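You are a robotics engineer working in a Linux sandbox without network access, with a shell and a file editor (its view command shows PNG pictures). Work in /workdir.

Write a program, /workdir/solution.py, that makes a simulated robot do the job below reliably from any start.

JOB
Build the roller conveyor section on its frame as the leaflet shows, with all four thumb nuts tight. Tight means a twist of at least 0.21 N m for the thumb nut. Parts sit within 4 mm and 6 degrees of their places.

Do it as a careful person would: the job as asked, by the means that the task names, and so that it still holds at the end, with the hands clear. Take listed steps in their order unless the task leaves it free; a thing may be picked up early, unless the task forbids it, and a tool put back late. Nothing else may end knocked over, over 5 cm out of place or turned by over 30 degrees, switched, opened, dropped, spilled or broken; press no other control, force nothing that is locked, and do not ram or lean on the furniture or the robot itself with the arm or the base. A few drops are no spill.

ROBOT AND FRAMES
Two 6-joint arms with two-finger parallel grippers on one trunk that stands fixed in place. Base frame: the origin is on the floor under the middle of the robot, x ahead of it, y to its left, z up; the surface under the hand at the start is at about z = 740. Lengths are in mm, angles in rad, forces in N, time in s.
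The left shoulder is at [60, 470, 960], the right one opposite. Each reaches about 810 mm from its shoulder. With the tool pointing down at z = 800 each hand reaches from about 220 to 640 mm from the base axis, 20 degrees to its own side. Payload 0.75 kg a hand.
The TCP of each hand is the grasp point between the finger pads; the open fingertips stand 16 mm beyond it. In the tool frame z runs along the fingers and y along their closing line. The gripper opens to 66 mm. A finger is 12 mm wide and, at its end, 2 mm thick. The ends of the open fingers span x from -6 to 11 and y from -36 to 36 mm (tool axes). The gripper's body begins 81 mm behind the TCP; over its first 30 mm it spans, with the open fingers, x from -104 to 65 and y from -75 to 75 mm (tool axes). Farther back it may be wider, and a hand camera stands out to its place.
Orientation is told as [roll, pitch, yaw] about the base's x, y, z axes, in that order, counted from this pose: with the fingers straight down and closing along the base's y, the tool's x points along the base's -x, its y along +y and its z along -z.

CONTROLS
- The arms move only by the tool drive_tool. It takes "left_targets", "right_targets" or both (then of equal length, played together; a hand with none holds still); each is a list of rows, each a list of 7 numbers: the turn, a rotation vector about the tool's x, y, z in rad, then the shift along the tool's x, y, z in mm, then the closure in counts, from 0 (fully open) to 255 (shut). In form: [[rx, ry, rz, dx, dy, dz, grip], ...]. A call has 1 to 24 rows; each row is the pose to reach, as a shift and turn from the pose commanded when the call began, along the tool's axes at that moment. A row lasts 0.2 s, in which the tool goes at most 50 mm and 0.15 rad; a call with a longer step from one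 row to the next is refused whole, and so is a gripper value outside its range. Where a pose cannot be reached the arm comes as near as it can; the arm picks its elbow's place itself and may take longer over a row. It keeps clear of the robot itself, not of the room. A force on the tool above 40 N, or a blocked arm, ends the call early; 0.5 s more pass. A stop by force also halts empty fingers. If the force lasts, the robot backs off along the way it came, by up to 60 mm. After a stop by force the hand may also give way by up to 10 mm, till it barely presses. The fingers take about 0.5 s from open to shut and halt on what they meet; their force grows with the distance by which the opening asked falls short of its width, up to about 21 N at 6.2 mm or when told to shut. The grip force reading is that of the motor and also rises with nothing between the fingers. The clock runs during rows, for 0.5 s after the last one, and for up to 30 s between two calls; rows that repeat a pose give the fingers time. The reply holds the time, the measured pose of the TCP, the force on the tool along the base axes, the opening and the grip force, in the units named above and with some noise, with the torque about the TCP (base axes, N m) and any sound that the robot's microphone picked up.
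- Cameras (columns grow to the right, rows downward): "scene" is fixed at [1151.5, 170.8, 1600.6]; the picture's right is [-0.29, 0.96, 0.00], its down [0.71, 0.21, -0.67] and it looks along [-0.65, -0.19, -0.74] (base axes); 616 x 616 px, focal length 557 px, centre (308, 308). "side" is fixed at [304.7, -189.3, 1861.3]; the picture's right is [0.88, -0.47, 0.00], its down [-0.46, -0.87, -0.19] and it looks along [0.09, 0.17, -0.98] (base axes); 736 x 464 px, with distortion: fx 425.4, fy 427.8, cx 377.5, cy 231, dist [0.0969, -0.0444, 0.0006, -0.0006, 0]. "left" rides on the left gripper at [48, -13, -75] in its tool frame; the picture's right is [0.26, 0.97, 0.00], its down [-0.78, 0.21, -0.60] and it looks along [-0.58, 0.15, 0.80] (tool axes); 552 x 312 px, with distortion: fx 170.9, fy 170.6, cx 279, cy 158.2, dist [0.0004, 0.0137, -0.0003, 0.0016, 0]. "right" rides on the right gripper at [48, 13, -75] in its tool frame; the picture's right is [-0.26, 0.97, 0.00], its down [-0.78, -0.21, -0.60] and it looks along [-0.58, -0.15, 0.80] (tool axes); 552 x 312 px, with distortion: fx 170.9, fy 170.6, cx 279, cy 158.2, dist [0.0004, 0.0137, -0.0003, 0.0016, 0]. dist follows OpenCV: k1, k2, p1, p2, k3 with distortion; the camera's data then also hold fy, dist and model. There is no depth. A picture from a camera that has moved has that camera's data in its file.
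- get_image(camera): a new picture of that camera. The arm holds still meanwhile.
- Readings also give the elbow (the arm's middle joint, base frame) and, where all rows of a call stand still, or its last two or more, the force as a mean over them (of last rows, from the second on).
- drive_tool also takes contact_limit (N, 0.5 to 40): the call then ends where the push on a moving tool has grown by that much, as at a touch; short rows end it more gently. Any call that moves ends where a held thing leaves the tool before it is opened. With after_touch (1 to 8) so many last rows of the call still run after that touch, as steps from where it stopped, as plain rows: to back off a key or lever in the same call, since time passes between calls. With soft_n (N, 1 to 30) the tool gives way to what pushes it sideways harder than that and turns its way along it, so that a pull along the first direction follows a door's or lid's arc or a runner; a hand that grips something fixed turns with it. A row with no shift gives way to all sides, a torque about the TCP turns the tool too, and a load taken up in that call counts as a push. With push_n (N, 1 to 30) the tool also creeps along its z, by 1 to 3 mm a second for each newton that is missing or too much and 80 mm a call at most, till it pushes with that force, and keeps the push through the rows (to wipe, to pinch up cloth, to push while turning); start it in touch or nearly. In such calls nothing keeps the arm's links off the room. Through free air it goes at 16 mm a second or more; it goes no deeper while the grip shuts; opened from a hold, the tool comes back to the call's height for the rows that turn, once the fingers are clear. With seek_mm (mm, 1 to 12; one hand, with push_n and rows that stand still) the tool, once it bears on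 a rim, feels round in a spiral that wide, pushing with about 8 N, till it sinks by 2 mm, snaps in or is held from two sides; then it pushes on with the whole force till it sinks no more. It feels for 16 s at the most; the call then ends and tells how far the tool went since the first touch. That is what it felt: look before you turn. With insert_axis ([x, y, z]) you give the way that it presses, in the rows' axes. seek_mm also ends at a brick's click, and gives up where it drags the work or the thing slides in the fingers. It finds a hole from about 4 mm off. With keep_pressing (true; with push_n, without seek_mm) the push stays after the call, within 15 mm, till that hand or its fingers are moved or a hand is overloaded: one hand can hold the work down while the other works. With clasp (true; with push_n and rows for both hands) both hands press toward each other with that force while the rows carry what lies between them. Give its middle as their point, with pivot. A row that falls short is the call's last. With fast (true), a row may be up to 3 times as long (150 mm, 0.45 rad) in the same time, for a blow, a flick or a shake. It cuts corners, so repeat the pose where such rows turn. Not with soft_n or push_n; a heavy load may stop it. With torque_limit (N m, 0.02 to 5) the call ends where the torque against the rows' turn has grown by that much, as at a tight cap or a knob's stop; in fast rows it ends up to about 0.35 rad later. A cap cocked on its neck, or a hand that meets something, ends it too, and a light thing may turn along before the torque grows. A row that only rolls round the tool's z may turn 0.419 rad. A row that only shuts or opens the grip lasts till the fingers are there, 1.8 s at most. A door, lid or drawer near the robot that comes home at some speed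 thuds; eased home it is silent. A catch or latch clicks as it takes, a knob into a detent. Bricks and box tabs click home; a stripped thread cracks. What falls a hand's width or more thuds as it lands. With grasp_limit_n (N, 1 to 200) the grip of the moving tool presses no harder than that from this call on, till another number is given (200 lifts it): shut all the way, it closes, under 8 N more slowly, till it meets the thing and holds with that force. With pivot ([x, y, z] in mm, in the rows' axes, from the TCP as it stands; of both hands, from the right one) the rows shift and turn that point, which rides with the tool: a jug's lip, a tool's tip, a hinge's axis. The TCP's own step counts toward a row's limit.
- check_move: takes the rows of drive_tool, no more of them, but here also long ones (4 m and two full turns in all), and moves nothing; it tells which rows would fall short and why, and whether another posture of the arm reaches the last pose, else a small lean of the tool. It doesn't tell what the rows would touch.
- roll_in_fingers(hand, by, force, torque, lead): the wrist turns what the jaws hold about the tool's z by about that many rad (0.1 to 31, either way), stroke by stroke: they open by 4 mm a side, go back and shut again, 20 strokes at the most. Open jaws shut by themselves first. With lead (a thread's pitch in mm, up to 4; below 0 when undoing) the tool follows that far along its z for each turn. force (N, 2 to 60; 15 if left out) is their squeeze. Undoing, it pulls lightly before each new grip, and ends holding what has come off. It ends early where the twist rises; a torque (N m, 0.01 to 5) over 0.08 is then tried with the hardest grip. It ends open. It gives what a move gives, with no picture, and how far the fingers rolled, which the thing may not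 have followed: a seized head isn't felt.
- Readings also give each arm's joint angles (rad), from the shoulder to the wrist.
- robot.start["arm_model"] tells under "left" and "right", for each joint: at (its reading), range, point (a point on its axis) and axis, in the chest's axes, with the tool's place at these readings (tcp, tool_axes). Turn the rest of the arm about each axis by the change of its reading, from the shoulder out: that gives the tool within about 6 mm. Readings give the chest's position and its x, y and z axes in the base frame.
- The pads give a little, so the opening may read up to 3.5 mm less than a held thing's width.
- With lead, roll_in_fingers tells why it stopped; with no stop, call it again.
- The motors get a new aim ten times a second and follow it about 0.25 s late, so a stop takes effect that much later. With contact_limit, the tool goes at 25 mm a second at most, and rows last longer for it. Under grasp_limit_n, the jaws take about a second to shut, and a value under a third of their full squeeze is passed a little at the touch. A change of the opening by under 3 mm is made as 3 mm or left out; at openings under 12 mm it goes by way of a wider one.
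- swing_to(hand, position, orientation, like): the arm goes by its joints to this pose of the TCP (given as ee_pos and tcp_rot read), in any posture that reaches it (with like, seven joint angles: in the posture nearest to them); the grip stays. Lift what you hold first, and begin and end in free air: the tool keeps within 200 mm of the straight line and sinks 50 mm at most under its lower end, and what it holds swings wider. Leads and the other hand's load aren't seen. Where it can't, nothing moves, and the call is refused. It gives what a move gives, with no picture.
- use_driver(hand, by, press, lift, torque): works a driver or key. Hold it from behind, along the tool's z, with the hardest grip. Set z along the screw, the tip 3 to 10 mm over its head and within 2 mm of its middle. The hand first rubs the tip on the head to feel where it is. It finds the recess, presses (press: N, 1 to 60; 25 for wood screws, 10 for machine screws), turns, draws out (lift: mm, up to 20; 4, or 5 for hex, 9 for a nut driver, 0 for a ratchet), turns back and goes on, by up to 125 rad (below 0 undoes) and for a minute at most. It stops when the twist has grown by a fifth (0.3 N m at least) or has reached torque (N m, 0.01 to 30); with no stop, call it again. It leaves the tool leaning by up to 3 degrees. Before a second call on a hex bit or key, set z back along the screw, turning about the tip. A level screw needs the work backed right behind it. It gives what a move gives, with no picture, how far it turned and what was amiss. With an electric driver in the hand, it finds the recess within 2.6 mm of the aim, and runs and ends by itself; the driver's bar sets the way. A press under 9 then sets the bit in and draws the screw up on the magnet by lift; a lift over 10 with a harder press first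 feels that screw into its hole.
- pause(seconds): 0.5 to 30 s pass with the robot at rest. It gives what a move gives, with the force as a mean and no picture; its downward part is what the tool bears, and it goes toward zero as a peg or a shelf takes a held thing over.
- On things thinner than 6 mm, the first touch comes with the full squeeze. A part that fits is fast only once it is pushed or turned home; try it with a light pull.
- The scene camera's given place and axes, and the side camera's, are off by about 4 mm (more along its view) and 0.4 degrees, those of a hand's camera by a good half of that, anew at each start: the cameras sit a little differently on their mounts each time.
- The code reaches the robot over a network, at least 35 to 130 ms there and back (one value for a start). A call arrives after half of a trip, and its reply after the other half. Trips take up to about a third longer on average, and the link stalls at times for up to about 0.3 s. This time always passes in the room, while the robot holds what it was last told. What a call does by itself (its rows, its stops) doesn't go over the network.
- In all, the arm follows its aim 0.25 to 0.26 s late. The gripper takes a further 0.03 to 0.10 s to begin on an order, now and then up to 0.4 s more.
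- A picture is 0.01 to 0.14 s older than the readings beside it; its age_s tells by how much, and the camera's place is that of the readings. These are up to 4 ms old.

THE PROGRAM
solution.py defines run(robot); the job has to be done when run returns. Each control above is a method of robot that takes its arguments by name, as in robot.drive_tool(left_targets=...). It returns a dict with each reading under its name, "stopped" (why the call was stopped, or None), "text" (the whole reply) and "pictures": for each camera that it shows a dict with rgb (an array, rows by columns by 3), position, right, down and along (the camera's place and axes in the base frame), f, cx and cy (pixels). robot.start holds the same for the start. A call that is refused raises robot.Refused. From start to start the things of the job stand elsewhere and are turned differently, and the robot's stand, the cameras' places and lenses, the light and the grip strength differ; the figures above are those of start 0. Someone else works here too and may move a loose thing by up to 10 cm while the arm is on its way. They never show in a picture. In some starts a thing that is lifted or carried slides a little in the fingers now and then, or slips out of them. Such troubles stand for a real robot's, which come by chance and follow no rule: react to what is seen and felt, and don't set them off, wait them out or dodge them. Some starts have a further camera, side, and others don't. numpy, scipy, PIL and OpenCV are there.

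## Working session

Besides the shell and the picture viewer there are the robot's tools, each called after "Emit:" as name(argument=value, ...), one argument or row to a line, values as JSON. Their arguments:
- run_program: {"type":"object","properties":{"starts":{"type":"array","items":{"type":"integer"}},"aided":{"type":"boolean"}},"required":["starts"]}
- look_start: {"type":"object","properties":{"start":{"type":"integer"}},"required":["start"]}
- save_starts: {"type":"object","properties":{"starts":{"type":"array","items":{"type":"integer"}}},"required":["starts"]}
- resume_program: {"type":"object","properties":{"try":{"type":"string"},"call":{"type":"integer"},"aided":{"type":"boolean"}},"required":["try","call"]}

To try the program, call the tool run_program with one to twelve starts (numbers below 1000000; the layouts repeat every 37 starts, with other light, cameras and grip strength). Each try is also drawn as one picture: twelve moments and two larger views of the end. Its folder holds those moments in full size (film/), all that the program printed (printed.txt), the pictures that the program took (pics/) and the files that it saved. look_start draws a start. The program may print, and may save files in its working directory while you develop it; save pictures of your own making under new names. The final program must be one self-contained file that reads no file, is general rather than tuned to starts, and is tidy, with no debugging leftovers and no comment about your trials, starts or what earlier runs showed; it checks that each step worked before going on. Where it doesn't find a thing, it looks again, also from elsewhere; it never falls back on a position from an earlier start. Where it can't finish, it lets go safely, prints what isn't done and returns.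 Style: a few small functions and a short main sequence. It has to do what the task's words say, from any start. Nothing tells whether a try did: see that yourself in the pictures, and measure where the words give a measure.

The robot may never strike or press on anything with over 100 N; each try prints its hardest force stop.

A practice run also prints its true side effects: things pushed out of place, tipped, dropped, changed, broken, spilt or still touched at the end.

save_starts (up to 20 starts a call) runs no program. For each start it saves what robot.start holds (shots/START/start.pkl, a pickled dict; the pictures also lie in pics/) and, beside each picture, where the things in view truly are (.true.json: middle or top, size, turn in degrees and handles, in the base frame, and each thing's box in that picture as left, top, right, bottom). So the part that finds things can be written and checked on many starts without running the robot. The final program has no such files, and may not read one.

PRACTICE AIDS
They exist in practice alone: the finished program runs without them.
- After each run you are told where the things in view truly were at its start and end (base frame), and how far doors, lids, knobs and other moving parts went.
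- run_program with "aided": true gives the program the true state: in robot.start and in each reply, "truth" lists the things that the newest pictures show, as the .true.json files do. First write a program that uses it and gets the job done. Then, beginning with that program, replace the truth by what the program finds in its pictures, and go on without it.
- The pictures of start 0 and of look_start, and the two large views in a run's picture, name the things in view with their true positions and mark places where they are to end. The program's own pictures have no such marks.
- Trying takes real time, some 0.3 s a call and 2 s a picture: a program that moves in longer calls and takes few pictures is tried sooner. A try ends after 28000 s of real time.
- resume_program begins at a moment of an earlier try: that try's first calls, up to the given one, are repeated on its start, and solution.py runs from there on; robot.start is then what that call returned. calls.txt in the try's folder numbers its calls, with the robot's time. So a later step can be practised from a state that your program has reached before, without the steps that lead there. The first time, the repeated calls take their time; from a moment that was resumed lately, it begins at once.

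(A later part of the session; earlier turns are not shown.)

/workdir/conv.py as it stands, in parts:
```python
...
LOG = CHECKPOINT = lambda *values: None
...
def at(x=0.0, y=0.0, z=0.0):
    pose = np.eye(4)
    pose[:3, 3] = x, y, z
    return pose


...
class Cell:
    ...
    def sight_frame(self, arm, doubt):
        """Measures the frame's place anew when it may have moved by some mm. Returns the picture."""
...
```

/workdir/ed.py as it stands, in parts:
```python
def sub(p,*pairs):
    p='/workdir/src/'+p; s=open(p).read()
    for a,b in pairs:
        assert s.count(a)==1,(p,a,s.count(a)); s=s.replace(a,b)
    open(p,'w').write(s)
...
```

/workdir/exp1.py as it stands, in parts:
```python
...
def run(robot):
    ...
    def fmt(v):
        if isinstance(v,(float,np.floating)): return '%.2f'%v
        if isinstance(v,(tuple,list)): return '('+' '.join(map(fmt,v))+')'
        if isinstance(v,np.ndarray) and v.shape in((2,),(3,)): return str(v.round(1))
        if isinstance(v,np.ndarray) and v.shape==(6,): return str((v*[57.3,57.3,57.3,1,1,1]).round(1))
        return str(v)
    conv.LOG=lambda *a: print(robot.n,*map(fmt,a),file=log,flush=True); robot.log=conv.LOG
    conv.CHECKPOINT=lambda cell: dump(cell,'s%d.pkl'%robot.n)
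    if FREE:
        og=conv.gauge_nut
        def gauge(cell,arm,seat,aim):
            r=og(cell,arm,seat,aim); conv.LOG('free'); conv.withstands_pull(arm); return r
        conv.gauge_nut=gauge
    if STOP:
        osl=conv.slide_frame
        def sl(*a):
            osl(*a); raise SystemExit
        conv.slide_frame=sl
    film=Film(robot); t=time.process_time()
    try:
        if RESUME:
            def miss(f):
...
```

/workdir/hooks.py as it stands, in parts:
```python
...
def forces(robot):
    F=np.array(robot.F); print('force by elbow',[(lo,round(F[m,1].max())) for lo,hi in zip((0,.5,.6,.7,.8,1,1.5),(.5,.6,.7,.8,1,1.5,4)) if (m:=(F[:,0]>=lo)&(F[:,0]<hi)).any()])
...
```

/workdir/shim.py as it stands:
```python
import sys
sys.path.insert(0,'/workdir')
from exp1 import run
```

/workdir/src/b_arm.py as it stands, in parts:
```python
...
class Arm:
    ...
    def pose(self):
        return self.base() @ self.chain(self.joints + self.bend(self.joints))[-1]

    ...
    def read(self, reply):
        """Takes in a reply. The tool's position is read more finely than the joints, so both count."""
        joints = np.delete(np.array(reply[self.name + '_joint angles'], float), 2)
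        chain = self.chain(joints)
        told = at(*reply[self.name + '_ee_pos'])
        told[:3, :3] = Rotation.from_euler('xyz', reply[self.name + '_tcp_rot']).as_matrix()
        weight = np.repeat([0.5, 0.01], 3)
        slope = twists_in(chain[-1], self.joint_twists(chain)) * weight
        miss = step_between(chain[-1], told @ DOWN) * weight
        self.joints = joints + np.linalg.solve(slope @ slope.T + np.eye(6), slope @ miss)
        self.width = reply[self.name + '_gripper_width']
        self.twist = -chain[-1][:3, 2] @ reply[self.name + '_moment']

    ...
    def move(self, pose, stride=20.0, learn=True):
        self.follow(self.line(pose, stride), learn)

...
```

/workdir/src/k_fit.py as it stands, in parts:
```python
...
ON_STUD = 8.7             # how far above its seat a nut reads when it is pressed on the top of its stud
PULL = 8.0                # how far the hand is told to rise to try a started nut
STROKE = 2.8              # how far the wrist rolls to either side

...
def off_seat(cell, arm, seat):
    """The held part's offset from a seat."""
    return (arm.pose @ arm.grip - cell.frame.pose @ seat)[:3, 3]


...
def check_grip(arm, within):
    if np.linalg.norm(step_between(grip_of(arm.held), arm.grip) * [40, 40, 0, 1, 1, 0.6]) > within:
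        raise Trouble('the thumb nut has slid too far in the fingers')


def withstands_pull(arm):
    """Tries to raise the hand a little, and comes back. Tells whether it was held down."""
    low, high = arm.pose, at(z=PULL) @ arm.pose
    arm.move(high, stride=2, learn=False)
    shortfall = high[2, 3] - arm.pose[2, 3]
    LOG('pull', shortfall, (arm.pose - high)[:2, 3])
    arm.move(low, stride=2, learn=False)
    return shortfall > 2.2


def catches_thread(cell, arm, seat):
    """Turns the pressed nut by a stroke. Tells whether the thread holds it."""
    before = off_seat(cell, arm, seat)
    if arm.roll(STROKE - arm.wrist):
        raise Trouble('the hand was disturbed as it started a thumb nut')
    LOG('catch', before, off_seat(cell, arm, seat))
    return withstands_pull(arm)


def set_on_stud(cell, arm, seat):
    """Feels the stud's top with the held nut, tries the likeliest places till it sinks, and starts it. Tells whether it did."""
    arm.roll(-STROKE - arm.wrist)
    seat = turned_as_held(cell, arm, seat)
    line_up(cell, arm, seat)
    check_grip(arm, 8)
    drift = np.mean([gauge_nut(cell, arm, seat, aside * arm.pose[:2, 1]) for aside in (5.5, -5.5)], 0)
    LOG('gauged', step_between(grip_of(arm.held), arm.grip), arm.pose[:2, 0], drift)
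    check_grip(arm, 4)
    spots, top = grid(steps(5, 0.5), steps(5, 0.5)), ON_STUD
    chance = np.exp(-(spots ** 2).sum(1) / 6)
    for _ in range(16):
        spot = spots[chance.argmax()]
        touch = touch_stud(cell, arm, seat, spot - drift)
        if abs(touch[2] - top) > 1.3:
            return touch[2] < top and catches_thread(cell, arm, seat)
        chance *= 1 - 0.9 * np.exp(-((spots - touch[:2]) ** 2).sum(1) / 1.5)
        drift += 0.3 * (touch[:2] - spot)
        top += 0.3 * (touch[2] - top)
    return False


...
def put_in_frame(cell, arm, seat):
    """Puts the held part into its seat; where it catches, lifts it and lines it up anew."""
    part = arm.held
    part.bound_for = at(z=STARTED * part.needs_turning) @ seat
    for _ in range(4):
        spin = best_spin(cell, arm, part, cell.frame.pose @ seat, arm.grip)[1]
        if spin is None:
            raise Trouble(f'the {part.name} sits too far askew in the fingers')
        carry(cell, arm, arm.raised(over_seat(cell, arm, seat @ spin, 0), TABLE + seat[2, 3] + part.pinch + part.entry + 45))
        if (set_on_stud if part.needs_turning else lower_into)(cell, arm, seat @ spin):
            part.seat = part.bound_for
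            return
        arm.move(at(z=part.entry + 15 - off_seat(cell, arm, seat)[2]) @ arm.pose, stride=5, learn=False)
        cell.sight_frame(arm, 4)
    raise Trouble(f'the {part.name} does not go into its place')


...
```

```bash
cd /workdir && cat > pulls.py <<'E'
import sys,re,glob,os
for d in sorted(sum([glob.glob('/workdir/runs/'+a+'_*') for a in sys.argv[1:]],[])):
    if not os.path.exists(d+'/forces.txt'): continue
    F={}
    for l in open(d+'/forces.txt'):
        m=re.match(r'(\d+) \w+ (\w) \d+ p \[(.*?)\] F \[(.*?)\]',l)
        if m: F[int(m[1])]=(m[2],[float(x) for x in m[3].split()],[float(x) for x in m[4].split()])
    out=[];free=False
    for l in open(d+'/log.txt'):
        w=l.split()
        if len(w)<2: continue
        if w[1]=='free': free=True
        if w[1]=='pull':
            n=int(w[0]); out.append(('f' if free else 'T')+'%s %.1f/%d'%(F[n][0],float(w[2]),F[n][2][2])+('' if free else ' |')); free=False
    print(os.path.basename(d),' '.join(out))
E
python3 pulls.py 050 051 049; sed -n 1,5p runs/057_start85/log.txt; ls runs/057_start85 | head -20
```

```text
049_start55 
049_start56 
049_start57 
049_start59 
049_start60 
049_start61 
049_start62 
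049_start63 
049_start64 
049_start65 
049_start66 
049_start67 
050_start63 fr -0.4/-9 fr -1.9/-8 Tr 6.0/-21 | fr -0.6/-6 fr -0.1/-6 Tr 7.2/-17 | fl -1.1/-6 fl -0.4/-6 Tl 7.3/-19 | fl -1.1/-6 fl -0.6/-6 Tl 7.2/-17 |
050_start64 fr -2.0/-7 fr -1.3/-7 Tr 7.1/-23 | fr -4.8/-4 fr -1.3/-5 Tr 7.9/-17 | fl -0.7/-7 fl 0.3/-6 Tl 7.5/-19 | fl -3.5/-5 fl -1.0/-5 Tl 6.5/-15 |
050_start66 fr -1.7/-7 fr -0.9/-7 Tr 5.5/-19 | fr -3.1/-5 fr -2.9/-6 Tr 7.9/-17 | fl -0.5/-6 fl -0.6/-7 Tl 6.1/-20 | fl 0.5/-7 fl 0.5/-6 Tl 7.7/-16 |
050_start67 fr -1.1/-7 fr -0.7/-7 Tr 5.7/-19 | fr -0.0/-7 fr -1.1/-7 Tr 7.7/-16 | fl 0.6/-6 fl 0.9/-7 Tl 6.9/-16 | fl 0.6/-8 fl -0.6/-6 Tl 6.4/-17 |
051_start103 Tr 6.9/-20 | Tr 7.3/-18 | Tl 6.8/-21 | Tl 6.5/-15 |
051_start68 Tr 7.6/-21 | Tr 7.7/-16 | Tl 6.5/-22 | Tl 7.7/-16 |
051_start69 Tr 6.8/-24 | Tr 7.9/-17 | Tl 7.6/-19 | Tl 7.3/-17 |
051_start70 Tr 6.8/-22 | Tr 6.5/-17 | Tl 6.9/-19 | Tl 7.5/-18 |
051_start71 Tr 6.2/-21 | Tr 7.6/-16 | Tl 7.7/-20 | Tl 6.9/-17 |
051_start72 Tr 6.9/-24 | Tr 6.8/-17 | Tl 7.3/-19 | Tl 6.8/-17 |
051_start73 Tr 5.9/-22 | Tr 6.3/-16 | Tl 5.4/-17 | Tl 7.2/-16 |
051_start74 Tr 7.2/-21 | Tr 7.2/-17 | Tl 6.6/-20 | Tl 7.2/-17 |
051_start78 Tr 6.3/-19 | Tr 3.4/-15 | Tl 6.5/-18 | Tl 4.9/-16 |
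051_start86 Tr 7.0/-22 | Tr 7.6/-17 | Tl 6.4/-20 | Tl 7.4/-14 |
051_start87 Tr 7.8/-20 | Tr 7.8/-14 | Tl 6.8/-20 | Tl 4.3/-16 |
051_start89 Tr 6.2/-20 | Tr 6.2/-18 | Tl 7.2/-23 | Tl 7.8/-17 |
calls.txt
film
film.png
pics
printed.txt
solution.pysed: can't read runs/057_start85/log.txt: No such file or directory
```

```bash
cd /workdir && cat > /tmp/e.py <<'E'
from ed import *
sub('b_arm.py',("""        self.twist = -chain""","""        self.burden = -reply[self.name + '_wrist_force'][2]
        self.twist = -chain"""))
sub('k_fit.py',("PULL = 8.0                # how far the hand is told to rise to try a started nut\n","PULLS = (8.0, 14.0)       # how far the hand is told to rise to try a started nut\n"),
('''def withstands_pull(arm):
    """Tries to raise the hand a little, and comes back. Tells whether it was held down."""
    low, high = arm.pose, at(z=PULL) @ arm.pose
    arm.move(high, stride=2, learn=False)
    shortfall = high[2, 3] - arm.pose[2, 3]
    LOG('pull', shortfall, (arm.pose - high)[:2, 3])
    arm.move(low, stride=2, learn=False)
    return shortfall > 2.2


def catches_thread(cell, arm, seat):
    """Turns the pressed nut by a stroke. Tells whether the thread holds it."""
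    before = off_seat(cell, arm, seat)
''','''def pull(arm, height):
    """Tries to raise the hand, and comes back. Returns how far it fell short and the downward force that it felt."""
    low, high = arm.pose, at(z=height) @ arm.pose
    arm.move(high, stride=2, learn=False)
    felt = np.array([high[2, 3] - arm.pose[2, 3], arm.burden])
    LOG('pull', felt[0], felt[1], (arm.pose - high)[:2, 3])
    arm.move(low, stride=2, learn=False)
    return felt


def catches_thread(cell, arm, seat, friction):
    """Turns the pressed nut by a stroke. Tells whether the thread holds it; till it is lifted off, it counts as started."""
    before = off_seat(cell, arm, seat)
    arm.held.seat = arm.held.bound_for
'''),
("    return withstands_pull(arm)\n","    return any((pull(arm, height) > [2.2, friction + 5]).any() for height in PULLS)\n"),
("""    check_grip(arm, 4)
""","""    check_grip(arm, 4)
    LOG('free')
    friction = pull(arm, PULLS[0])[1]
"""),
("catches_thread(cell, arm, seat)\n        chance","catches_thread(cell, arm, seat, friction)\n        chance"),
("""stride=5, learn=False)
        cell.sight_frame(arm, 4)""","""stride=5, learn=False)
        part.seat = None
        cell.sight_frame(arm, 4)"""))
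E
python3 /tmp/e.py && python3 - <<'E'
import re
s=open('/workdir/exp1.py').read()
a=s.index("    if FREE:"); b=s.index("    if STOP:")
open('/workdir/exp1.py','w').write(s[:a]+s[b:])
E
./build.sh; cp shim.py solution.py; cat src/j_shift.py src/h_plan.py
```

```text
# ---------------------------------------------------------------- sliding the frame

def rail_grip(arm):
    """The tool's pose, in the frame's axes, on its own end of the near rail."""
    return at(-88.5, 169 * arm.side - 3, 45) @ turn(2, -arm.side * np.pi / 2) @ turn(1, -0.38) @ DOWN @ inverse(PAD)


def way_is_clear(cell, goal):
    """Whether the frame can slide straight to a pose without touching anything."""
    sweep = [Fixture(cell.frame.pose + share * (goal - cell.frame.pose), (2 * RAIL_OUTSIDE, 2 * RAIL_END, 2 * RAIL_TOP))
             for share in np.linspace(0.2, 1, 9)]
    margins = [(stand, 5) for stand in cell.stands] + [(part, 18 if isinstance(part, Roller) else 8) for part in cell.loose()]
    return all(frame.distance(thing.rim()).min() > margin for thing, margin in margins for frame in sweep)


def felt_frame(cell, grips):
    """The frame's pose as the two hands on it tell."""
    (left, right), (on_left, on_right) = [arm.pose[:2, 3] for arm in cell.arms], [grip[:2, 3] for grip in grips]
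    yaw = wrapped(np.arctan2(*(left - right)[::-1]) - np.arctan2(*(on_left - on_right)[::-1]))
    return flat(*(left + right) / 2, yaw) @ at(*-(on_left + on_right) / 2)


def move_both(cell, grips, goal, clasp=0.0):
    """Takes both hands straight from the frame's place to a pose of it, at the height of that pose all the way.

    Each aims `clasp` mm nearer the other, so that neither pulls itself off its end of the rail.
    """
    left, right = cell.arms
    start = at(z=goal[2, 3] - TABLE) @ cell.frame.pose
    way = step_between(start, goal)
    count = min(21, 2 + int(np.linalg.norm(way[3:]) / 6))
    poses = [start @ from_step(way * k / count) for k in (*range(count + 1), count)]
    aims = {arm: arm.aims([arm.reach(pose @ at(y=-clasp * arm.side) @ grip) for pose in poses]) for arm, grip in zip(cell.arms, grips)}
    reply = cell.robot.drive_tool(**left.rows(aims[left]), **right.rows(aims[right]))
    for arm in cell.arms:
        arm.arrive(reply, aims[arm][-1])
    cell.set_frame(felt_frame(cell, grips))
    if reply['stopped']:
        cell.ease = min(cell.ease + 4 * ('force' in reply['stopped']), 12)
        raise Trouble(f"the arms were stopped: {reply['stopped']}")


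def take_frame(cell):
    """Grips the near rail at both ends. Returns each tool's pose in the frame's axes."""
    cell.sight_frame(cell.busier_arm, 2)
    for arm in cell.arms:
        arm.rise()
        arm.opening, tool = OPEN, cell.frame.pose @ rail_grip(arm)
        arm.travel(arm.raised(tool, tool[2, 3] + 70))
        cell.look(arm, 6)
    for arm in cell.arms:
        tool = cell.frame.pose @ rail_grip(arm)
        arm.move(tool @ at(z=-25))
        arm.settle(tool @ at(z=-25), 1.0)
        descend(arm, tool)
        arm.settle(tool, 1.0)
        arm.set_fingers(0)
        if not 27 < arm.width < 45:
            raise Trouble('the fingers missed the rail')
    return [inverse(cell.frame.pose) @ arm.pose for arm in cell.arms]


def slide_frame(cell, goal, within):
    """Slides the frame over the table with both hands, to within some mm of a pose."""
    grips, aim = take_frame(cell), at(z=cell.ease) @ goal
    for _ in range(4):
        move_both(cell, grips, aim, 3)
        miss = step_between(cell.frame.pose, goal)
        LOG('slide', goal[:2, 3], miss, [arm.width for arm in cell.arms])
        if np.linalg.norm(miss * [0, 0, 200, 1, 1, 0]) < within:
            break
        aim = aim @ from_step(0.6 * miss)
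    move_both(cell, grips, cell.frame.pose)
    for arm in cell.arms:
        let_go(arm, OPEN)
    cell.sight_frame(cell.arms[0], 12)


# ---------------------------------------------------------------- planning grasps

PAD = at(3.5, 0, 8)       # where the pads bear, in the tool's axes
LEANS = [0, 7, -7, 14, -14, 20, -20, 25, 30, 35, 40, 45, 50]
PLAYS = [16, 12, 9, 7]    # how much wider than a part the fingers may open


def grip_of(part, lean=0, offset=None):
    """A part's pose in the tool's axes. A positive lean lowers the camera's side of the hand."""
    along, up = offset or part.offsets[0]
    return PAD @ DOWN @ turn(1, np.radians(lean)) @ at(-along, 0, -up - part.pinch)


def clearance(things, floor, arm, tool, opening):
    """How near the hand comes to things, or to a floor, which the fingertips may brush."""
    points = apply(tool, hand_points(opening, arm.side))
    near = [thing for thing in things if thing.distance(tool[None, :3, 3])[0] < 210]
    return min([points[:, 2].min() - floor + 5] + [thing.distance(points).min() for thing in near])


def strain(arm, tools, lift):
    """How awkward poses are for an arm that also has to rise above them; infinite if not safely in reach."""
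    low = tools.copy()
    low[:, :2, 3] += (tools - arm.shoulder)[:, :2, 3] / 150
    joints, in_reach = arm.solve_all(np.vstack([at(z=-4) @ low, at(z=lift) @ low]))
    low, high = np.split(joints, 2)
    cost = 23 * (1 + tools[:, 2, 2]) + (low[:, 5] / 2.2) ** 4 + (0.75 / np.minimum(low, high)[:, 2]) ** 3 + (0.4 / low[:, 4]) ** 2
    return np.where(np.all(np.split(in_reach, 2), 0), cost, np.inf)


def best_spin(cell, arm, part, pose, grip):
    """The cost of holding a part at a pose, and the spin of the part that leaves the arm least strain and most room."""
    things, tools = [thing for thing in cell.things if thing is not part], pose @ np.array(part.spins) @ inverse(grip)
    best, best_spin = np.inf, None
    for cost, index in sorted(zip(strain(arm, tools, part.entry + 14), itertools.count())):
        if cost < best:
            room = clearance(things, pose[2, 3] - part.size[2] / 2, arm, tools[index], part.size[1] + PLAYS[-1])
            cost += max(0, 8 - room) ** 2 / 5
            if room > 0 and cost < best:
                best, best_spin = cost, part.spins[index]
    return best, best_spin


def best_opening(cell, arm, part, tool):
    """The opening that leaves the fingers most room between a part and its neighbours."""
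    things = [thing for thing in cell.things if thing is not part]
    return part.size[1] + max(PLAYS, key=lambda play: min(play / 2, 1 + clearance(things, 0, arm, tool, part.size[1] + play)))


def plan_carry(cell, part, start, goal, upright=False):
    """The best way to carry a part from one pose to another: cost, arm and grip."""
    best, leans = (np.inf, None, None), [0] if upright else [lean for lean in LEANS if lean <= part.steepest]
    for lean, offset, arm in itertools.product(leans, part.offsets, cell.arms):
        cost, grip = (offset[0] / 12) ** 2 + offset[1], grip_of(part, lean, offset)
        for pose in (start, goal):
            if cost < best[0]:
                cost += best_spin(cell, arm, part, pose, grip)[0]
        if cost < best[0]:
            best = cost, arm, grip
    return best
```

Emit:
run_program(
  starts=[85,91,92,93,94,95,96,97,98,99,100,101],
)

```text
start 85: the program ran to its end; ended at 1632 s after 972 calls; force stops 0; side effects: none; picture: runs/058_start85/film.png
truly, at the start (base frame, mm): steel roller middle [343.0, 345.0, 761.0], turned 0.0 degrees; steel roller middle [451.0, 345.0, 761.0], turned 180.0 degrees; steel roller middle [499.0, 345.0, 761.0], turned 0.0 degrees; brake roller middle [395.0, 345.0, 761.0], turned 0.0 degrees; steel roller middle [603.0, 345.0, 761.0], turned 0.0 degrees; brake roller middle [551.0, 345.0, 761.0], turned 0.0 degrees; end stop middle [520.0, -315.0, 789.0], turned -90.0 degrees; guide bar middle [449.0, -169.0, 748.0], turned 1.0 degrees; guide bar middle [481.0, -252.0, 748.0], turned -10.0 degrees; thumb nut middle [302.0, 134.0, 748.0], turned 35.0 degrees; thumb nut middle [283.0, 205.0, 748.0], turned -16.0 degrees; thumb nut middle [353.0, -35.0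, 748.0], turned -107.0 degrees; thumb nut middle [363.0, 120.0, 748.0], turned 3.0 degrees; conveyor frame middle [500.0, 50.0, 777.0], turned -90.0 degrees
truly, at the end (base frame, mm): steel roller middle [500.0, 83.0, 780.0], turned 90.0 degrees; steel roller middle [501.0, 134.0, 780.0], turned -91.0 degrees; steel roller middle [499.0, -16.0, 780.0], turned 90.0 degrees; brake roller middle [499.0, -67.0, 780.0], turned 90.0 degrees; steel roller middle [501.0, 183.0, 780.0], turned 90.0 degrees; brake roller middle [500.0, 33.0, 780.0], turned 90.0 degrees; end stop middle [498.0, -103.0, 791.0], turned -91.0 degrees; guide bar middle [411.0, 50.0, 796.0], turned -90.0 degrees; guide bar middle [589.0, 49.0, 796.0], turned -90.0 degrees; thumb nut middle [590.0, 159.0, 812.0], turned -101.0 degrees; thumb nut middle [412.0, 160.0, 812.0], turned 109.0 degrees; thumb nut middle [589.0, -61.0, 812.0], turned 57.0 degrees; thumb nut middle [411.0, -60.0, 812.0], turned 86.0 degrees
Setback: the left arm cannot reach [475.  78. 854.]
calls 972 cpu 65

start 91: the program ran to its end; ended at 1506 s after 860 calls; force stops 0; side effects: none; picture: runs/058_start91/film.png
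truly, at the start (base frame, mm): steel roller middle [393.0, 295.0, 761.0], turned 0.0 degrees; steel roller middle [501.0, 295.0, 761.0], turned 180.0 degrees; steel roller middle [549.0, 295.0, 761.0], turned 0.0 degrees; brake roller middle [445.0, 295.0, 761.0], turned 0.0 degrees; steel roller middle [653.0, 295.0, 761.0], turned 0.0 degrees; brake roller middle [601.0, 295.0, 761.0], turned 0.0 degrees; end stop middle [570.0, -365.0, 789.0], turned -90.0 degrees; guide bar middle [603.0, -234.0, 748.0], turned -3.0 degrees; guide bar middle [478.0, -318.0, 748.0], turned 4.0 degrees; thumb nut middle [386.0, 101.0, 748.0], turned -139.0 degrees; thumb nut middle [395.0, 163.0, 748.0], turned 48.0 degrees; thumb nut middle [395.0, -90.0, 748.0], turned 165.0 degrees; thumb nut middle [402.0, -230.0, 748.0], turned -65.0 degrees; conveyor frame middle [550.0, 0.0, 777.0], turned -90.0 degrees
truly, at the end (base frame, mm): steel roller middle [547.0, 35.0, 780.0], turned 90.0 degrees; steel roller middle [548.0, 85.0, 780.0], turned -90.0 degrees; steel roller middle [547.0, -65.0, 780.0], turned -90.0 degrees; brake roller middle [548.0, -116.0, 780.0], turned 90.0 degrees; steel roller middle [546.0, 135.0, 780.0], turned -90.0 degrees; brake roller middle [548.0, -16.0, 780.0], turned 90.0 degrees; end stop middle [547.0, -152.0, 791.0], turned -90.0 degrees; guide bar middle [460.0, 0.0, 796.0], turned -90.0 degrees; guide bar middle [636.0, 0.0, 796.0], turned -90.0 degrees; thumb nut middle [636.0, 110.0, 812.0], turned -4.0 degrees; thumb nut middle [458.0, 110.0, 812.0], turned 170.0 degrees; thumb nut middle [637.0, -110.0, 812.0], turned -59.0 degrees; thumb nut middle [459.0, -110.0, 812.0], turned 95.0 degrees
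calls 860 cpu 64

start 92: the program ran to its end; ended at 1693 s after 981 calls; force stops 0; side effects: none; picture: runs/058_start92/film.png
truly, at the start (base frame, mm): steel roller middle [393.0, 295.0, 761.0], turned 0.0 degrees; steel roller middle [501.0, 295.0, 761.0], turned 180.0 degrees; steel roller middle [549.0, 295.0, 761.0], turned 0.0 degrees; brake roller middle [445.0, 295.0, 761.0], turned 0.0 degrees; steel roller middle [653.0, 295.0, 761.0], turned 0.0 degrees; brake roller middle [601.0, 295.0, 761.0], turned 0.0 degrees; end stop middle [570.0, -365.0, 789.0], turned -90.0 degrees; guide bar middle [651.0, -229.0, 748.0], turned 171.0 degrees; guide bar middle [531.0, -470.0, 748.0], turned 23.0 degrees; thumb nut middle [377.0, 99.0, 748.0], turned -151.0 degrees; thumb nut middle [372.0, -24.0, 748.0], turned 149.0 degrees; thumb nut middle [356.0, 155.0, 748.0], turned 94.0 degrees; thumb nut middle [384.0, -129.0, 748.0], turned 51.0 degrees; conveyor frame middle [550.0, 0.0, 777.0], turned -90.0 degrees
truly, at the end (base frame, mm): steel roller middle [546.0, 33.0, 780.0], turned 90.0 degrees; steel roller middle [547.0, 83.0, 780.0], turned -90.0 degrees; steel roller middle [548.0, -66.0, 780.0], turned -90.0 degrees; brake roller middle [546.0, -117.0, 780.0], turned 90.0 degrees; steel roller middle [547.0, 133.0, 780.0], turned 90.0 degrees; brake roller middle [547.0, -17.0, 780.0], turned 90.0 degrees; end stop middle [547.0, -154.0, 791.0], turned -90.0 degrees; guide bar middle [459.0, -1.0, 796.0], turned -90.0 degrees; guide bar middle [636.0, -1.0, 796.0], turned -90.0 degrees; thumb nut middle [636.0, 108.0, 812.0], turned -5.0 degrees; thumb nut middle [636.0, -112.0, 812.0], turned -96.0 degrees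; thumb nut middle [458.0, 109.0, 812.0], turned -149.0 degrees; thumb nut middle [458.0, -111.0, 812.0], turned -150.0 degrees
Setback: the thumb nut has been moved
calls 981 cpu 84

start 93: the program ran to its end; ended at 1641 s after 974 calls; force stops 0; side effects: none; picture: runs/058_start93/film.png
truly, at the start (base frame, mm): steel roller middle [393.0, 295.0, 761.0], turned 0.0 degrees; steel roller middle [501.0, 295.0, 761.0], turned 180.0 degrees; steel roller middle [549.0, 295.0, 761.0], turned 0.0 degrees; brake roller middle [445.0, 295.0, 761.0], turned 0.0 degrees; steel roller middle [653.0, 295.0, 761.0], turned 0.0 degrees; brake roller middle [601.0, 295.0, 761.0], turned 0.0 degrees; end stop middle [570.0, -365.0, 789.0], turned -90.0 degrees; guide bar middle [534.0, -215.0, 748.0], turned 0.0 degrees; guide bar middle [609.0, -308.0, 748.0], turned 4.0 degrees; thumb nut middle [412.0, 69.0, 748.0], turned 167.0 degrees; thumb nut middle [374.0, -114.0, 748.0], turned -50.0 degrees; thumb nut middle [407.0, 2.0, 748.0], turned -84.0 degrees; thumb nut middle [351.0, 33.0, 748.0], turned -37.0 degrees; conveyor frame middle [550.0, 0.0, 777.0], turned -90.0 degrees
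truly, at the end (base frame, mm): steel roller middle [548.0, 35.0, 780.0], turned 90.0 degrees; steel roller middle [549.0, 85.0, 780.0], turned -90.0 degrees; steel roller middle [550.0, -65.0, 780.0], turned 90.0 degrees; brake roller middle [548.0, -114.0, 780.0], turned -90.0 degrees; steel roller middle [548.0, 135.0, 780.0], turned -90.0 degrees; brake roller middle [550.0, -15.0, 780.0], turned 90.0 degrees; end stop middle [548.0, -152.0, 791.0], turned -90.0 degrees; guide bar middle [459.0, 1.0, 796.0], turned -90.0 degrees; guide bar middle [637.0, 1.0, 796.0], turned -90.0 degrees; thumb nut middle [459.0, 110.0, 812.0], turned -63.0 degrees; thumb nut middle [637.0, -109.0, 812.0], turned 69.0 degrees; thumb nut middle [459.0, -110.0, 812.0], turned -127.0 degrees; thumb nut middle [637.0, 111.0, 812.0], turned 120.0 degrees
Setback: the thumb nut has been moved
calls 974 cpu 85

start 94: the program ran to its end; ended at 1470 s after 889 calls; force stops 0; side effects: none; picture: runs/058_start94/film.png
truly, at the start (base frame, mm): steel roller middle [393.0, 295.0, 761.0], turned 0.0 degrees; steel roller middle [501.0, 295.0, 761.0], turned 180.0 degrees; steel roller middle [549.0, 295.0, 761.0], turned 0.0 degrees; brake roller middle [445.0, 295.0, 761.0], turned 0.0 degrees; steel roller middle [653.0, 295.0, 761.0], turned 0.0 degrees; brake roller middle [601.0, 295.0, 761.0], turned 0.0 degrees; end stop middle [570.0, -365.0, 789.0], turned -90.0 degrees; guide bar middle [549.0, -228.0, 748.0], turned -1.0 degrees; guide bar middle [562.0, -305.0, 748.0], turned 8.0 degrees; thumb nut middle [408.0, -81.0, 748.0], turned -5.0 degrees; thumb nut middle [398.0, -161.0, 748.0], turned -50.0 degrees; thumb nut middle [400.0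, 3.0, 748.0], turned -19.0 degrees; thumb nut middle [364.0, 67.0, 748.0], turned -175.0 degrees; conveyor frame middle [550.0, 0.0, 777.0], turned -90.0 degrees
truly, at the end (base frame, mm): steel roller middle [545.0, 35.0, 780.0], turned 90.0 degrees; steel roller middle [547.0, 85.0, 780.0], turned -90.0 degrees; steel roller middle [546.0, -65.0, 780.0], turned 90.0 degrees; brake roller middle [545.0, -115.0, 780.0], turned 90.0 degrees; steel roller middle [547.0, 135.0, 780.0], turned 90.0 degrees; brake roller middle [546.0, -15.0, 780.0], turned 90.0 degrees; end stop middle [546.0, -151.0, 791.0], turned -91.0 degrees; guide bar middle [458.0, 1.0, 796.0], turned -90.0 degrees; guide bar middle [636.0, 2.0, 796.0], turned -90.0 degrees; thumb nut middle [635.0, -109.0, 812.0], turned 155.0 degrees; thumb nut middle [457.0, -109.0, 812.0], turned 85.0 degrees; thumb nut middle [636.0, 111.0, 812.0], turned 158.0 degrees; thumb nut middle [458.0, 111.0, 812.0], turned -54.0 degrees
calls 889 cpu 67

start 95: the program ran to its end; ended at 1665 s after 1008 calls; force stops 0; side effects: none; picture: runs/058_start95/film.png
truly, at the start (base frame, mm): steel roller middle [443.0, 245.0, 761.0], turned 0.0 degrees; steel roller middle [551.0, 245.0, 761.0], turned 180.0 degrees; steel roller middle [599.0, 245.0, 761.0], turned 0.0 degrees; brake roller middle [495.0, 245.0, 761.0], turned 0.0 degrees; steel roller middle [703.0, 245.0, 761.0], turned 0.0 degrees; brake roller middle [651.0, 245.0, 761.0], turned 0.0 degrees; end stop middle [620.0, -415.0, 789.0], turned -90.0 degrees; guide bar middle [601.0, -275.0, 748.0], turned -1.0 degrees; guide bar middle [621.0, -353.0, 748.0], turned 4.0 degrees; thumb nut middle [373.0,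 -210.0, 748.0], turned 38.0 degrees; thumb nut middle [438.0, 117.0, 748.0], turned -100.0 degrees; thumb nut middle [398.0, -19.0, 748.0], turned -35.0 degrees; thumb nut middle [412.0, -93.0, 748.0], turned -12.0 degrees; conveyor frame middle [600.0, -50.0, 777.0], turned -90.0 degrees
truly, at the end (base frame, mm): steel roller middle [596.0, -13.0, 780.0], turned 90.0 degrees; steel roller middle [596.0, 37.0, 780.0], turned -89.0 degrees; steel roller middle [595.0, -113.0, 780.0], turned -90.0 degrees; brake roller middle [596.0, -64.0, 780.0], turned 90.0 degrees; steel roller middle [596.0, 87.0, 780.0], turned -89.0 degrees; brake roller middle [595.0, -162.0, 780.0], turned -90.0 degrees; end stop middle [598.0, -200.0, 791.0], turned -90.0 degrees; guide bar middle [507.0, -49.0, 796.0], turned -90.0 degrees; guide bar middle [685.0, -47.0, 796.0], turned 90.0 degrees; thumb nut middle [507.0, -158.0, 812.0], turned -159.0 degrees; thumb nut middle [506.0, 62.0, 812.0], turned 36.0 degrees; thumb nut middle [684.0, 63.0, 812.0], turned 180.0 degrees; thumb nut middle [685.0, -157.0, 812.0], turned 113.0 degrees
Setback: the right arm was stopped: stopped in row 6 (right hand): the held thing left the tool; the commanded pose is now the measured one
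calls 1008 cpu 85

start 96: the program ran to its end; ended at 439 s after 217 calls; force stops 0; side effects: none; picture: runs/058_start96/film.png
truly, at the start (base frame, mm): steel roller middle [343.0, 345.0, 761.0], turned 0.0 degrees; steel roller middle [451.0, 345.0, 761.0], turned 180.0 degrees; steel roller middle [499.0, 345.0, 761.0], turned 0.0 degrees; brake roller middle [395.0, 345.0, 761.0], turned 0.0 degrees; steel roller middle [603.0, 345.0, 761.0], turned 0.0 degrees; brake roller middle [551.0, 345.0, 761.0], turned 0.0 degrees; end stop middle [520.0, -315.0, 789.0], turned -90.0 degrees; guide bar middle [547.0, -433.0, 748.0], turned 162.0 degrees; guide bar middle [500.0, -231.0, 748.0], turned -4.0 degrees; thumb nut middle [325.0, 56.0, 748.0], turned 147.0 degrees; thumb nut middle [302.0, 115.0, 748.0], turned 61.0 degrees; thumb nut middle [353.0, -32.0, 748.0], turned -174.0 degrees; thumb nut middle [342.0, -171.0, 748.0], turned -167.0 degrees; conveyor frame middle [500.0, 50.0, 777.0], turned -90.0 degrees
truly, at the end (base frame, mm): steel roller middle [343.0, 345.0, 761.0], turned 0.0 degrees; steel roller middle [451.0, 345.0, 761.0], turned 180.0 degrees; steel roller middle [499.0, 345.0, 761.0], turned 0.0 degrees; brake roller middle [395.0, 345.0, 761.0], turned 0.0 degrees; steel roller middle [603.0, 345.0, 761.0], turned 0.0 degrees; brake roller middle [551.0, 345.0, 761.0], turned 0.0 degrees; end stop middle [520.0, -315.0, 789.0], turned -90.0 degrees; guide bar middle [547.0, -433.0, 748.0], turned 162.0 degrees; guide bar middle [500.0, -231.0, 748.0], turned -4.0 degrees; thumb nut middle [325.0, 56.0, 748.0], turned 147.0 degrees; thumb nut middle [388.0, 84.0, 748.0], turned 64.0 degrees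; thumb nut middle [353.0, -32.0, 748.0], turned -174.0 degrees; thumb nut middle [431.0, -493.0, 748.0], turned 148.0 degrees
Setback: the thumb nut has been moved
Setback: the thumb nut is not where it was
Setback: the thumb nut is not where it was
Setback: the thumb nut is not where it was
Setback: the thumb nut is not where it was
Not done: steel roller to slot 5; steel roller to slot 3; steel roller to slot 2; steel roller to slot 1; brake roller to slot 6; brake roller to slot 4; end stop to its channel; guide bar to the near rail; guide bar to the far rail; thumb nut to the stud at -89, -110; thumb nut to the stud at +89, -110; thumb nut to the stud at -89, +110; thumb nut to the stud at +89, +110
calls 217 cpu 92

start 97: the program ran to its end; ended at 1721 s after 981 calls; force stops 0; side effects: none; picture: runs/058_start97/film.png
truly, at the start (base frame, mm): steel roller middle [443.0, 245.0, 761.0], turned 0.0 degrees; steel roller middle [551.0, 245.0, 761.0], turned 180.0 degrees; steel roller middle [599.0, 245.0, 761.0], turned 0.0 degrees; brake roller middle [495.0, 245.0, 761.0], turned 0.0 degrees; steel roller middle [703.0, 245.0, 761.0], turned 0.0 degrees; brake roller middle [651.0, 245.0, 761.0], turned 0.0 degrees; end stop middle [620.0, -415.0, 789.0], turned -90.0 degrees; guide bar middle [566.0, -259.0, 748.0], turned -1.0 degrees; guide bar middle [716.0, -332.0, 748.0], turned 174.0 degrees; thumb nut middle [429.0, -51.0, 748.0], turned -100.0 degrees; thumb nut middle [445.0, 101.0, 748.0], turned 111.0 degrees; thumb nut middle [458.0, -105.0, 748.0], turned -142.0 degrees; thumb nut middle [425.0, 11.0, 748.0], turned -7.0 degrees; conveyor frame middle [600.0, -50.0, 777.0], turned -90.0 degrees
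truly, at the end (base frame, mm): steel roller middle [597.0, -15.0, 780.0], turned -90.0 degrees; steel roller middle [597.0, 35.0, 780.0], turned -90.0 degrees; steel roller middle [599.0, -114.0, 780.0], turned -90.0 degrees; brake roller middle [596.0, -65.0, 780.0], turned 90.0 degrees; steel roller middle [596.0, 85.0, 780.0], turned -90.0 degrees; brake roller middle [597.0, -165.0, 780.0], turned 90.0 degrees; end stop middle [598.0, -201.0, 791.0], turned -90.0 degrees; guide bar middle [509.0, -49.0, 796.0], turned -90.0 degrees; guide bar middle [686.0, -49.0, 796.0], turned -90.0 degrees; thumb nut middle [686.0, -159.0, 812.0], turned 37.0 degrees; thumb nut middle [507.0, 60.0, 812.0], turned -121.0 degrees; thumb nut middle [508.0, -160.0, 812.0], turned 33.0 degrees; thumb nut middle [685.0, 61.0, 812.0], turned 81.0 degrees
Setback: the thumb nut has been moved
calls 981 cpu 96

start 98: the program ran to its end; ended at 1585 s after 940 calls; force stops 0; side effects: none; picture: runs/058_start98/film.png
truly, at the start (base frame, mm): steel roller middle [343.0, 345.0, 761.0], turned 0.0 degrees; steel roller middle [451.0, 345.0, 761.0], turned 180.0 degrees; steel roller middle [499.0, 345.0, 761.0], turned 0.0 degrees; brake roller middle [395.0, 345.0, 761.0], turned 0.0 degrees; steel roller middle [603.0, 345.0, 761.0], turned 0.0 degrees; brake roller middle [551.0, 345.0, 761.0], turned 0.0 degrees; end stop middle [520.0, -315.0, 789.0], turned -90.0 degrees; guide bar middle [509.0, -177.0, 748.0], turned 0.0 degrees; guide bar middle [574.0, -402.0, 748.0], turned 2.0 degrees; thumb nut middle [308.0, 62.0, 748.0], turned 175.0 degrees; thumb nut middle [326.0, 142.0, 748.0], turned 167.0 degrees; thumb nut middle [310.0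, -88.0, 748.0], turned 152.0 degrees; thumb nut middle [339.0, -15.0, 748.0], turned 29.0 degrees; conveyor frame middle [500.0, 50.0, 777.0], turned -90.0 degrees
truly, at the end (base frame, mm): steel roller middle [499.0, 84.0, 780.0], turned 90.0 degrees; steel roller middle [499.0, 134.0, 780.0], turned -90.0 degrees; steel roller middle [499.0, -16.0, 780.0], turned 90.0 degrees; brake roller middle [497.0, -66.0, 780.0], turned 90.0 degrees; steel roller middle [499.0, 184.0, 780.0], turned 90.0 degrees; brake roller middle [499.0, 34.0, 780.0], turned 90.0 degrees; end stop middle [497.0, -102.0, 791.0], turned -91.0 degrees; guide bar middle [410.0, 51.0, 796.0], turned -90.0 degrees; guide bar middle [588.0, 50.0, 796.0], turned -90.0 degrees; thumb nut middle [588.0, 160.0, 812.0], turned -35.0 degrees; thumb nut middle [410.0, 160.0, 812.0], turned -58.0 degrees; thumb nut middle [409.0, -60.0, 812.0], turned -49.0 degrees; thumb nut middle [587.0, -60.0, 812.0], turned 131.0 degrees
Setback: the thumb nut has been moved
calls 940 cpu 78

start 99: the program ran to its end; ended at 1464 s after 875 calls; force stops 0; side effects: none; picture: runs/058_start99/film.png
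truly, at the start (base frame, mm): steel roller middle [393.0, 395.0, 761.0], turned 0.0 degrees; steel roller middle [501.0, 395.0, 761.0], turned 180.0 degrees; steel roller middle [549.0, 395.0, 761.0], turned 0.0 degrees; brake roller middle [445.0, 395.0, 761.0], turned 0.0 degrees; steel roller middle [653.0, 395.0, 761.0], turned 0.0 degrees; brake roller middle [601.0, 395.0, 761.0], turned 0.0 degrees; end stop middle [570.0, -265.0, 789.0], turned -90.0 degrees; guide bar middle [561.0, -148.0, 748.0], turned -10.0 degrees; guide bar middle [509.0, -354.0, 748.0], turned 8.0 degrees; thumb nut middle [378.0, 248.0, 748.0], turned -144.0 degrees; thumb nut middle [350.0, 169.0, 748.0], turned 8.0 degrees; thumb nut middle [353.0, -57.0, 748.0], turned -44.0 degrees; thumb nut middle [352.0, 48.0, 748.0], turned 19.0 degrees; conveyor frame middle [550.0, 100.0, 777.0], turned -90.0 degrees
truly, at the end (base frame, mm): steel roller middle [549.0, 133.0, 780.0], turned 90.0 degrees; steel roller middle [552.0, 183.0, 780.0], turned -90.0 degrees; steel roller middle [550.0, 33.0, 780.0], turned 90.0 degrees; brake roller middle [548.0, -17.0, 780.0], turned 90.0 degrees; steel roller middle [551.0, 233.0, 780.0], turned 90.0 degrees; brake roller middle [551.0, 83.0, 780.0], turned 90.0 degrees; end stop middle [548.0, -54.0, 791.0], turned -90.0 degrees; guide bar middle [461.0, 99.0, 796.0], turned 90.0 degrees; guide bar middle [639.0, 97.0, 796.0], turned -90.0 degrees; thumb nut middle [461.0, 209.0, 812.0], turned -26.0 degrees; thumb nut middle [639.0, 208.0, 812.0], turned 143.0 degrees; thumb nut middle [461.0, -11.0, 812.0], turned 84.0 degrees; thumb nut middle [639.0, -12.0, 812.0], turned -167.0 degrees
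calls 875 cpu 60

start 100: the program ran to its end; ended at 1509 s after 907 calls; force stops 0; side effects: none; picture: runs/058_start100/film.png
truly, at the start (base frame, mm): steel roller middle [343.0, 295.0, 761.0], turned 0.0 degrees; steel roller middle [451.0, 295.0, 761.0], turned 180.0 degrees; steel roller middle [499.0, 295.0, 761.0], turned 0.0 degrees; brake roller middle [395.0, 295.0, 761.0], turned 0.0 degrees; steel roller middle [603.0, 295.0, 761.0], turned 0.0 degrees; brake roller middle [551.0, 295.0, 761.0], turned 0.0 degrees; end stop middle [520.0, -365.0, 789.0], turned -90.0 degrees; guide bar middle [560.0, -476.0, 748.0], turned -11.0 degrees; guide bar middle [450.0, -264.0, 748.0], turned 154.0 degrees; thumb nut middle [321.0, 124.0, 748.0], turned -61.0 degrees; thumb nut middle [271.0, -22.0, 748.0], turned 36.0 degrees; thumb nut middle [341.0, 23.0, 748.0], turned -26.0 degrees; thumb nut middle [345.0, -77.0, 748.0], turned 158.0 degrees; conveyor frame middle [500.0, 0.0, 777.0], turned -90.0 degrees
truly, at the end (base frame, mm): steel roller middle [496.0, 35.0, 780.0], turned 90.0 degrees; steel roller middle [498.0, 85.0, 780.0], turned -90.0 degrees; steel roller middle [497.0, -64.0, 780.0], turned -90.0 degrees; brake roller middle [496.0, -114.0, 780.0], turned -90.0 degrees; steel roller middle [497.0, 135.0, 780.0], turned 90.0 degrees; brake roller middle [498.0, -15.0, 780.0], turned 90.0 degrees; end stop middle [497.0, -151.0, 791.0], turned -90.0 degrees; guide bar middle [587.0, 1.0, 796.0], turned -90.0 degrees; guide bar middle [409.0, 1.0, 796.0], turned 90.0 degrees; thumb nut middle [408.0, 111.0, 812.0], turned 75.0 degrees; thumb nut middle [586.0, -110.0, 812.0], turned 166.0 degrees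; thumb nut middle [586.0, 110.0, 812.0], turned 134.0 degrees; thumb nut middle [408.0, -109.0, 812.0], turned -59.0 degrees
calls 907 cpu 65

start 101: the program ran to its end; ended at 1653 s after 982 calls; force stops 0; side effects: none; picture: runs/058_start101/film.png
truly, at the start (base frame, mm): steel roller middle [443.0, 345.0, 761.0], turned 0.0 degrees; steel roller middle [551.0, 345.0, 761.0], turned 180.0 degrees; steel roller middle [599.0, 345.0, 761.0], turned 0.0 degrees; brake roller middle [495.0, 345.0, 761.0], turned 0.0 degrees; steel roller middle [703.0, 345.0, 761.0], turned 0.0 degrees; brake roller middle [651.0, 345.0, 761.0], turned 0.0 degrees; end stop middle [620.0, -315.0, 789.0], turned -90.0 degrees; guide bar middle [610.0, -235.0, 748.0], turned 175.0 degrees; guide bar middle [577.0, -396.0, 748.0], turned 176.0 degrees; thumb nut middle [437.0, 221.0, 748.0], turned 100.0 degrees; thumb nut middle [400.0, -183.0, 748.0], turned 146.0 degrees; thumb nut middle [445.0, -19.0, 748.0], turned 105.0 degrees; thumb nut middle [420.0, -103.0, 748.0], turned -177.0 degrees; conveyor frame middle [600.0, 50.0, 777.0], turned -90.0 degrees
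truly, at the end (base frame, mm): steel roller middle [598.0, 82.0, 780.0], turned 90.0 degrees; steel roller middle [599.0, 132.0, 780.0], turned -91.0 degrees; steel roller middle [596.0, -18.0, 780.0], turned -91.0 degrees; brake roller middle [595.0, -68.0, 780.0], turned -91.0 degrees; steel roller middle [599.0, 182.0, 780.0], turned -91.0 degrees; brake roller middle [595.0, 32.0, 780.0], turned -91.0 degrees; end stop middle [597.0, -105.0, 791.0], turned -91.0 degrees; guide bar middle [509.0, 48.0, 796.0], turned 90.0 degrees; guide bar middle [687.0, 47.0, 796.0], turned 89.0 degrees; thumb nut middle [509.0, 158.0, 812.0], turned -147.0 degrees; thumb nut middle [507.0, -62.0, 812.0], turned -68.0 degrees; thumb nut middle [687.0, 156.0, 812.0], turned -166.0 degrees; thumb nut middle [685.0, -64.0, 812.0], turned -52.0 degrees
calls 982 cpu 72
```

```bash
cd /workdir && cat runs/058_start96/log.txt | cut -c1-170 | tail -40; python3 pulls.py 058; cat sheet.py
```

```text
61 leaflet [802.8  63.3] 16.50 250.00
61 move thumb nut [ 343.2 -167.9  748.5] [ 435.  -490.   748.5] right 0.87
64 sight thumb nut 0.88 [ 0.  -0.  -0.   0.4 -0.3  0. ]
67 still thumb nut 0.57 [-0.  -0.   0.  -0.2 -0.1 -0. ]
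81 move thumb nut [302.8 118.  748.5] [435.  490.  748.5] left 0.89
86 sight thumb nut 0.65 [-0.  -0.   0.  -1.2 -1.5 -0. ]
92 still thumb nut 0.00 [ 0. -0. -0.  0. -0.  0.]
92 TROUBLE the thumb nut has been moved
118 leaflet [802.8  63.3] 16.50 250.00
118 move thumb nut [388.9  85.3 748.5] [435.  490.  748.5] left 7.33
122 sight thumb nut 0.32 [-0.   0.   0.   0.2  1.  -0. ]
122 TROUBLE the thumb nut is not where it was
148 leaflet [802.8  63.3] 16.50 250.00
148 move thumb nut [388.5  86.7 748.5] [435.  490.  748.5] left 6.97
152 sight thumb nut 0.25 [-0.   0.   0.   0.5  0.1 -0. ]
152 TROUBLE the thumb nut is not where it was
178 leaflet [802.8  63.3] 16.50 250.00
178 move thumb nut [388.9  87.1 748.5] [435.  490.  748.5] left 7.30
182 sight thumb nut 0.37 [ 0.   0.   0.   0.2 -0.4 -0. ]
182 TROUBLE the thumb nut is not where it was
208 leaflet [802.8  63.3] 16.50 250.00
208 move thumb nut [389.4  86.5 748.5] [435.  490.  748.5] left 7.87
212 sight thumb nut 0.24 [-0.   0.   0.  -0.1 -0.4 -0. ]
212 TROUBLE the thumb nut is not where it was
058_start100 fr -0.5/-6 Tr 6.8/-23 | fr 0.8/-4 Tr 7.2/-16 | fl -1.5/-6 Tl 7.5/-19 | fl 0.8/-7 Tl 7.3/-16 |
058_start101 fr -1.4/-7 Tr 7.3/-23 | fr 1.3/-6 Tr 7.7/-16 | fl -2.8/-5 Tl -2.7/-6 | Tl -1.4/-6 | fl -1.7/-7 Tl 7.3/-18 | fl -2.3/-4 Tl 1.7/-15 |
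058_start85 fr -1.1/-6 Tr 6.8/-21 | fr -0.1/-6 Tr 6.0/-15 | fl -1.8/-6 Tl 6.9/-20 | fl -1.4/-6 Tl 6.5/-16 |
058_start91 fr 0.7/-7 Tr 7.2/-22 | fr 2.3/-7 Tr 7.5/-17 | fl -0.2/-7 Tl 7.6/-20 | fl 1.9/-6 Tl 2.3/-15 |
058_start92 fr -2.6/-7 Tr 6.4/-22 | fr -1.8/-7 Tr 5.9/-18 | fl -0.5/-7 Tl 7.2/-18 | fl -1.8/-7 Tl 5.3/-17 |
058_start93 fr -0.7/-7 Tr 6.0/-20 | fr -0.4/-6 Tr 6.5/-17 | fl 0.6/-7 Tl 6.7/-18 | fl -3.0/-5 Tl 6.8/-16 |
058_start94 fr -1.4/-8 Tr 6.2/-22 | fr 0.3/-6 Tr 7.4/-17 | fl -0.6/-7 fl 0.5/-6 Tl 7.9/-20 | fl -0.1/-6 Tl 7.6/-17 |
058_start95 fr -1.4/-8 Tr 8.2/-22 | fr 0.6/-6 Tr 7.6/-15 | fl 0.3/-6 Tl 7.7/-20 | fl -0.4/-5 Tl 7.8/-17 |
058_start96 
058_start97 fr -1.4/-7 Tr 6.8/-21 | fr -2.0/-6 Tr 6.9/-15 | fl -0.6/-6 Tl 6.4/-20 | fl -1.3/-5 Tl 5.3/-16 |
058_start98 fr -1.3/-8 Tr 5.2/-23 | fr -2.3/-4 Tr 6.5/-16 | fl -1.9/-5 Tl 5.6/-20 | fl -1.0/-7 Tl 7.7/-17 |
058_start99 fr -1.9/-8 Tr 7.6/-25 | fr -0.4/-6 Tr 7.8/-18 | fl -0.9/-7 Tl 5.7/-20 | fl -0.0/-7 Tl 4.5/-16 |
import sys,glob,cv2,numpy as np
d=sorted(glob.glob('/workdir/runs/%s*'%sys.argv[1]))[-1]; fs=sorted(glob.glob(d+'/o*.jpg')); a=[int(x) for x in sys.argv[2:]]
lo,n=a[0],(a[1] if len(a)>1 else 6)
fs=[f for f in fs if int(f[-8:-4])>=lo][:n] if len(a)<3 else [f for f in fs if int(f[-8:-4]) in a]
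ims=[cv2.imread(f) for f in fs]
if len(ims)%2: ims.append(ims[0]*0)
cv2.imwrite('/workdir/v/g.png',np.vstack([np.hstack(ims[i:i+2]) for i in range(0,len(ims),2)]))
```

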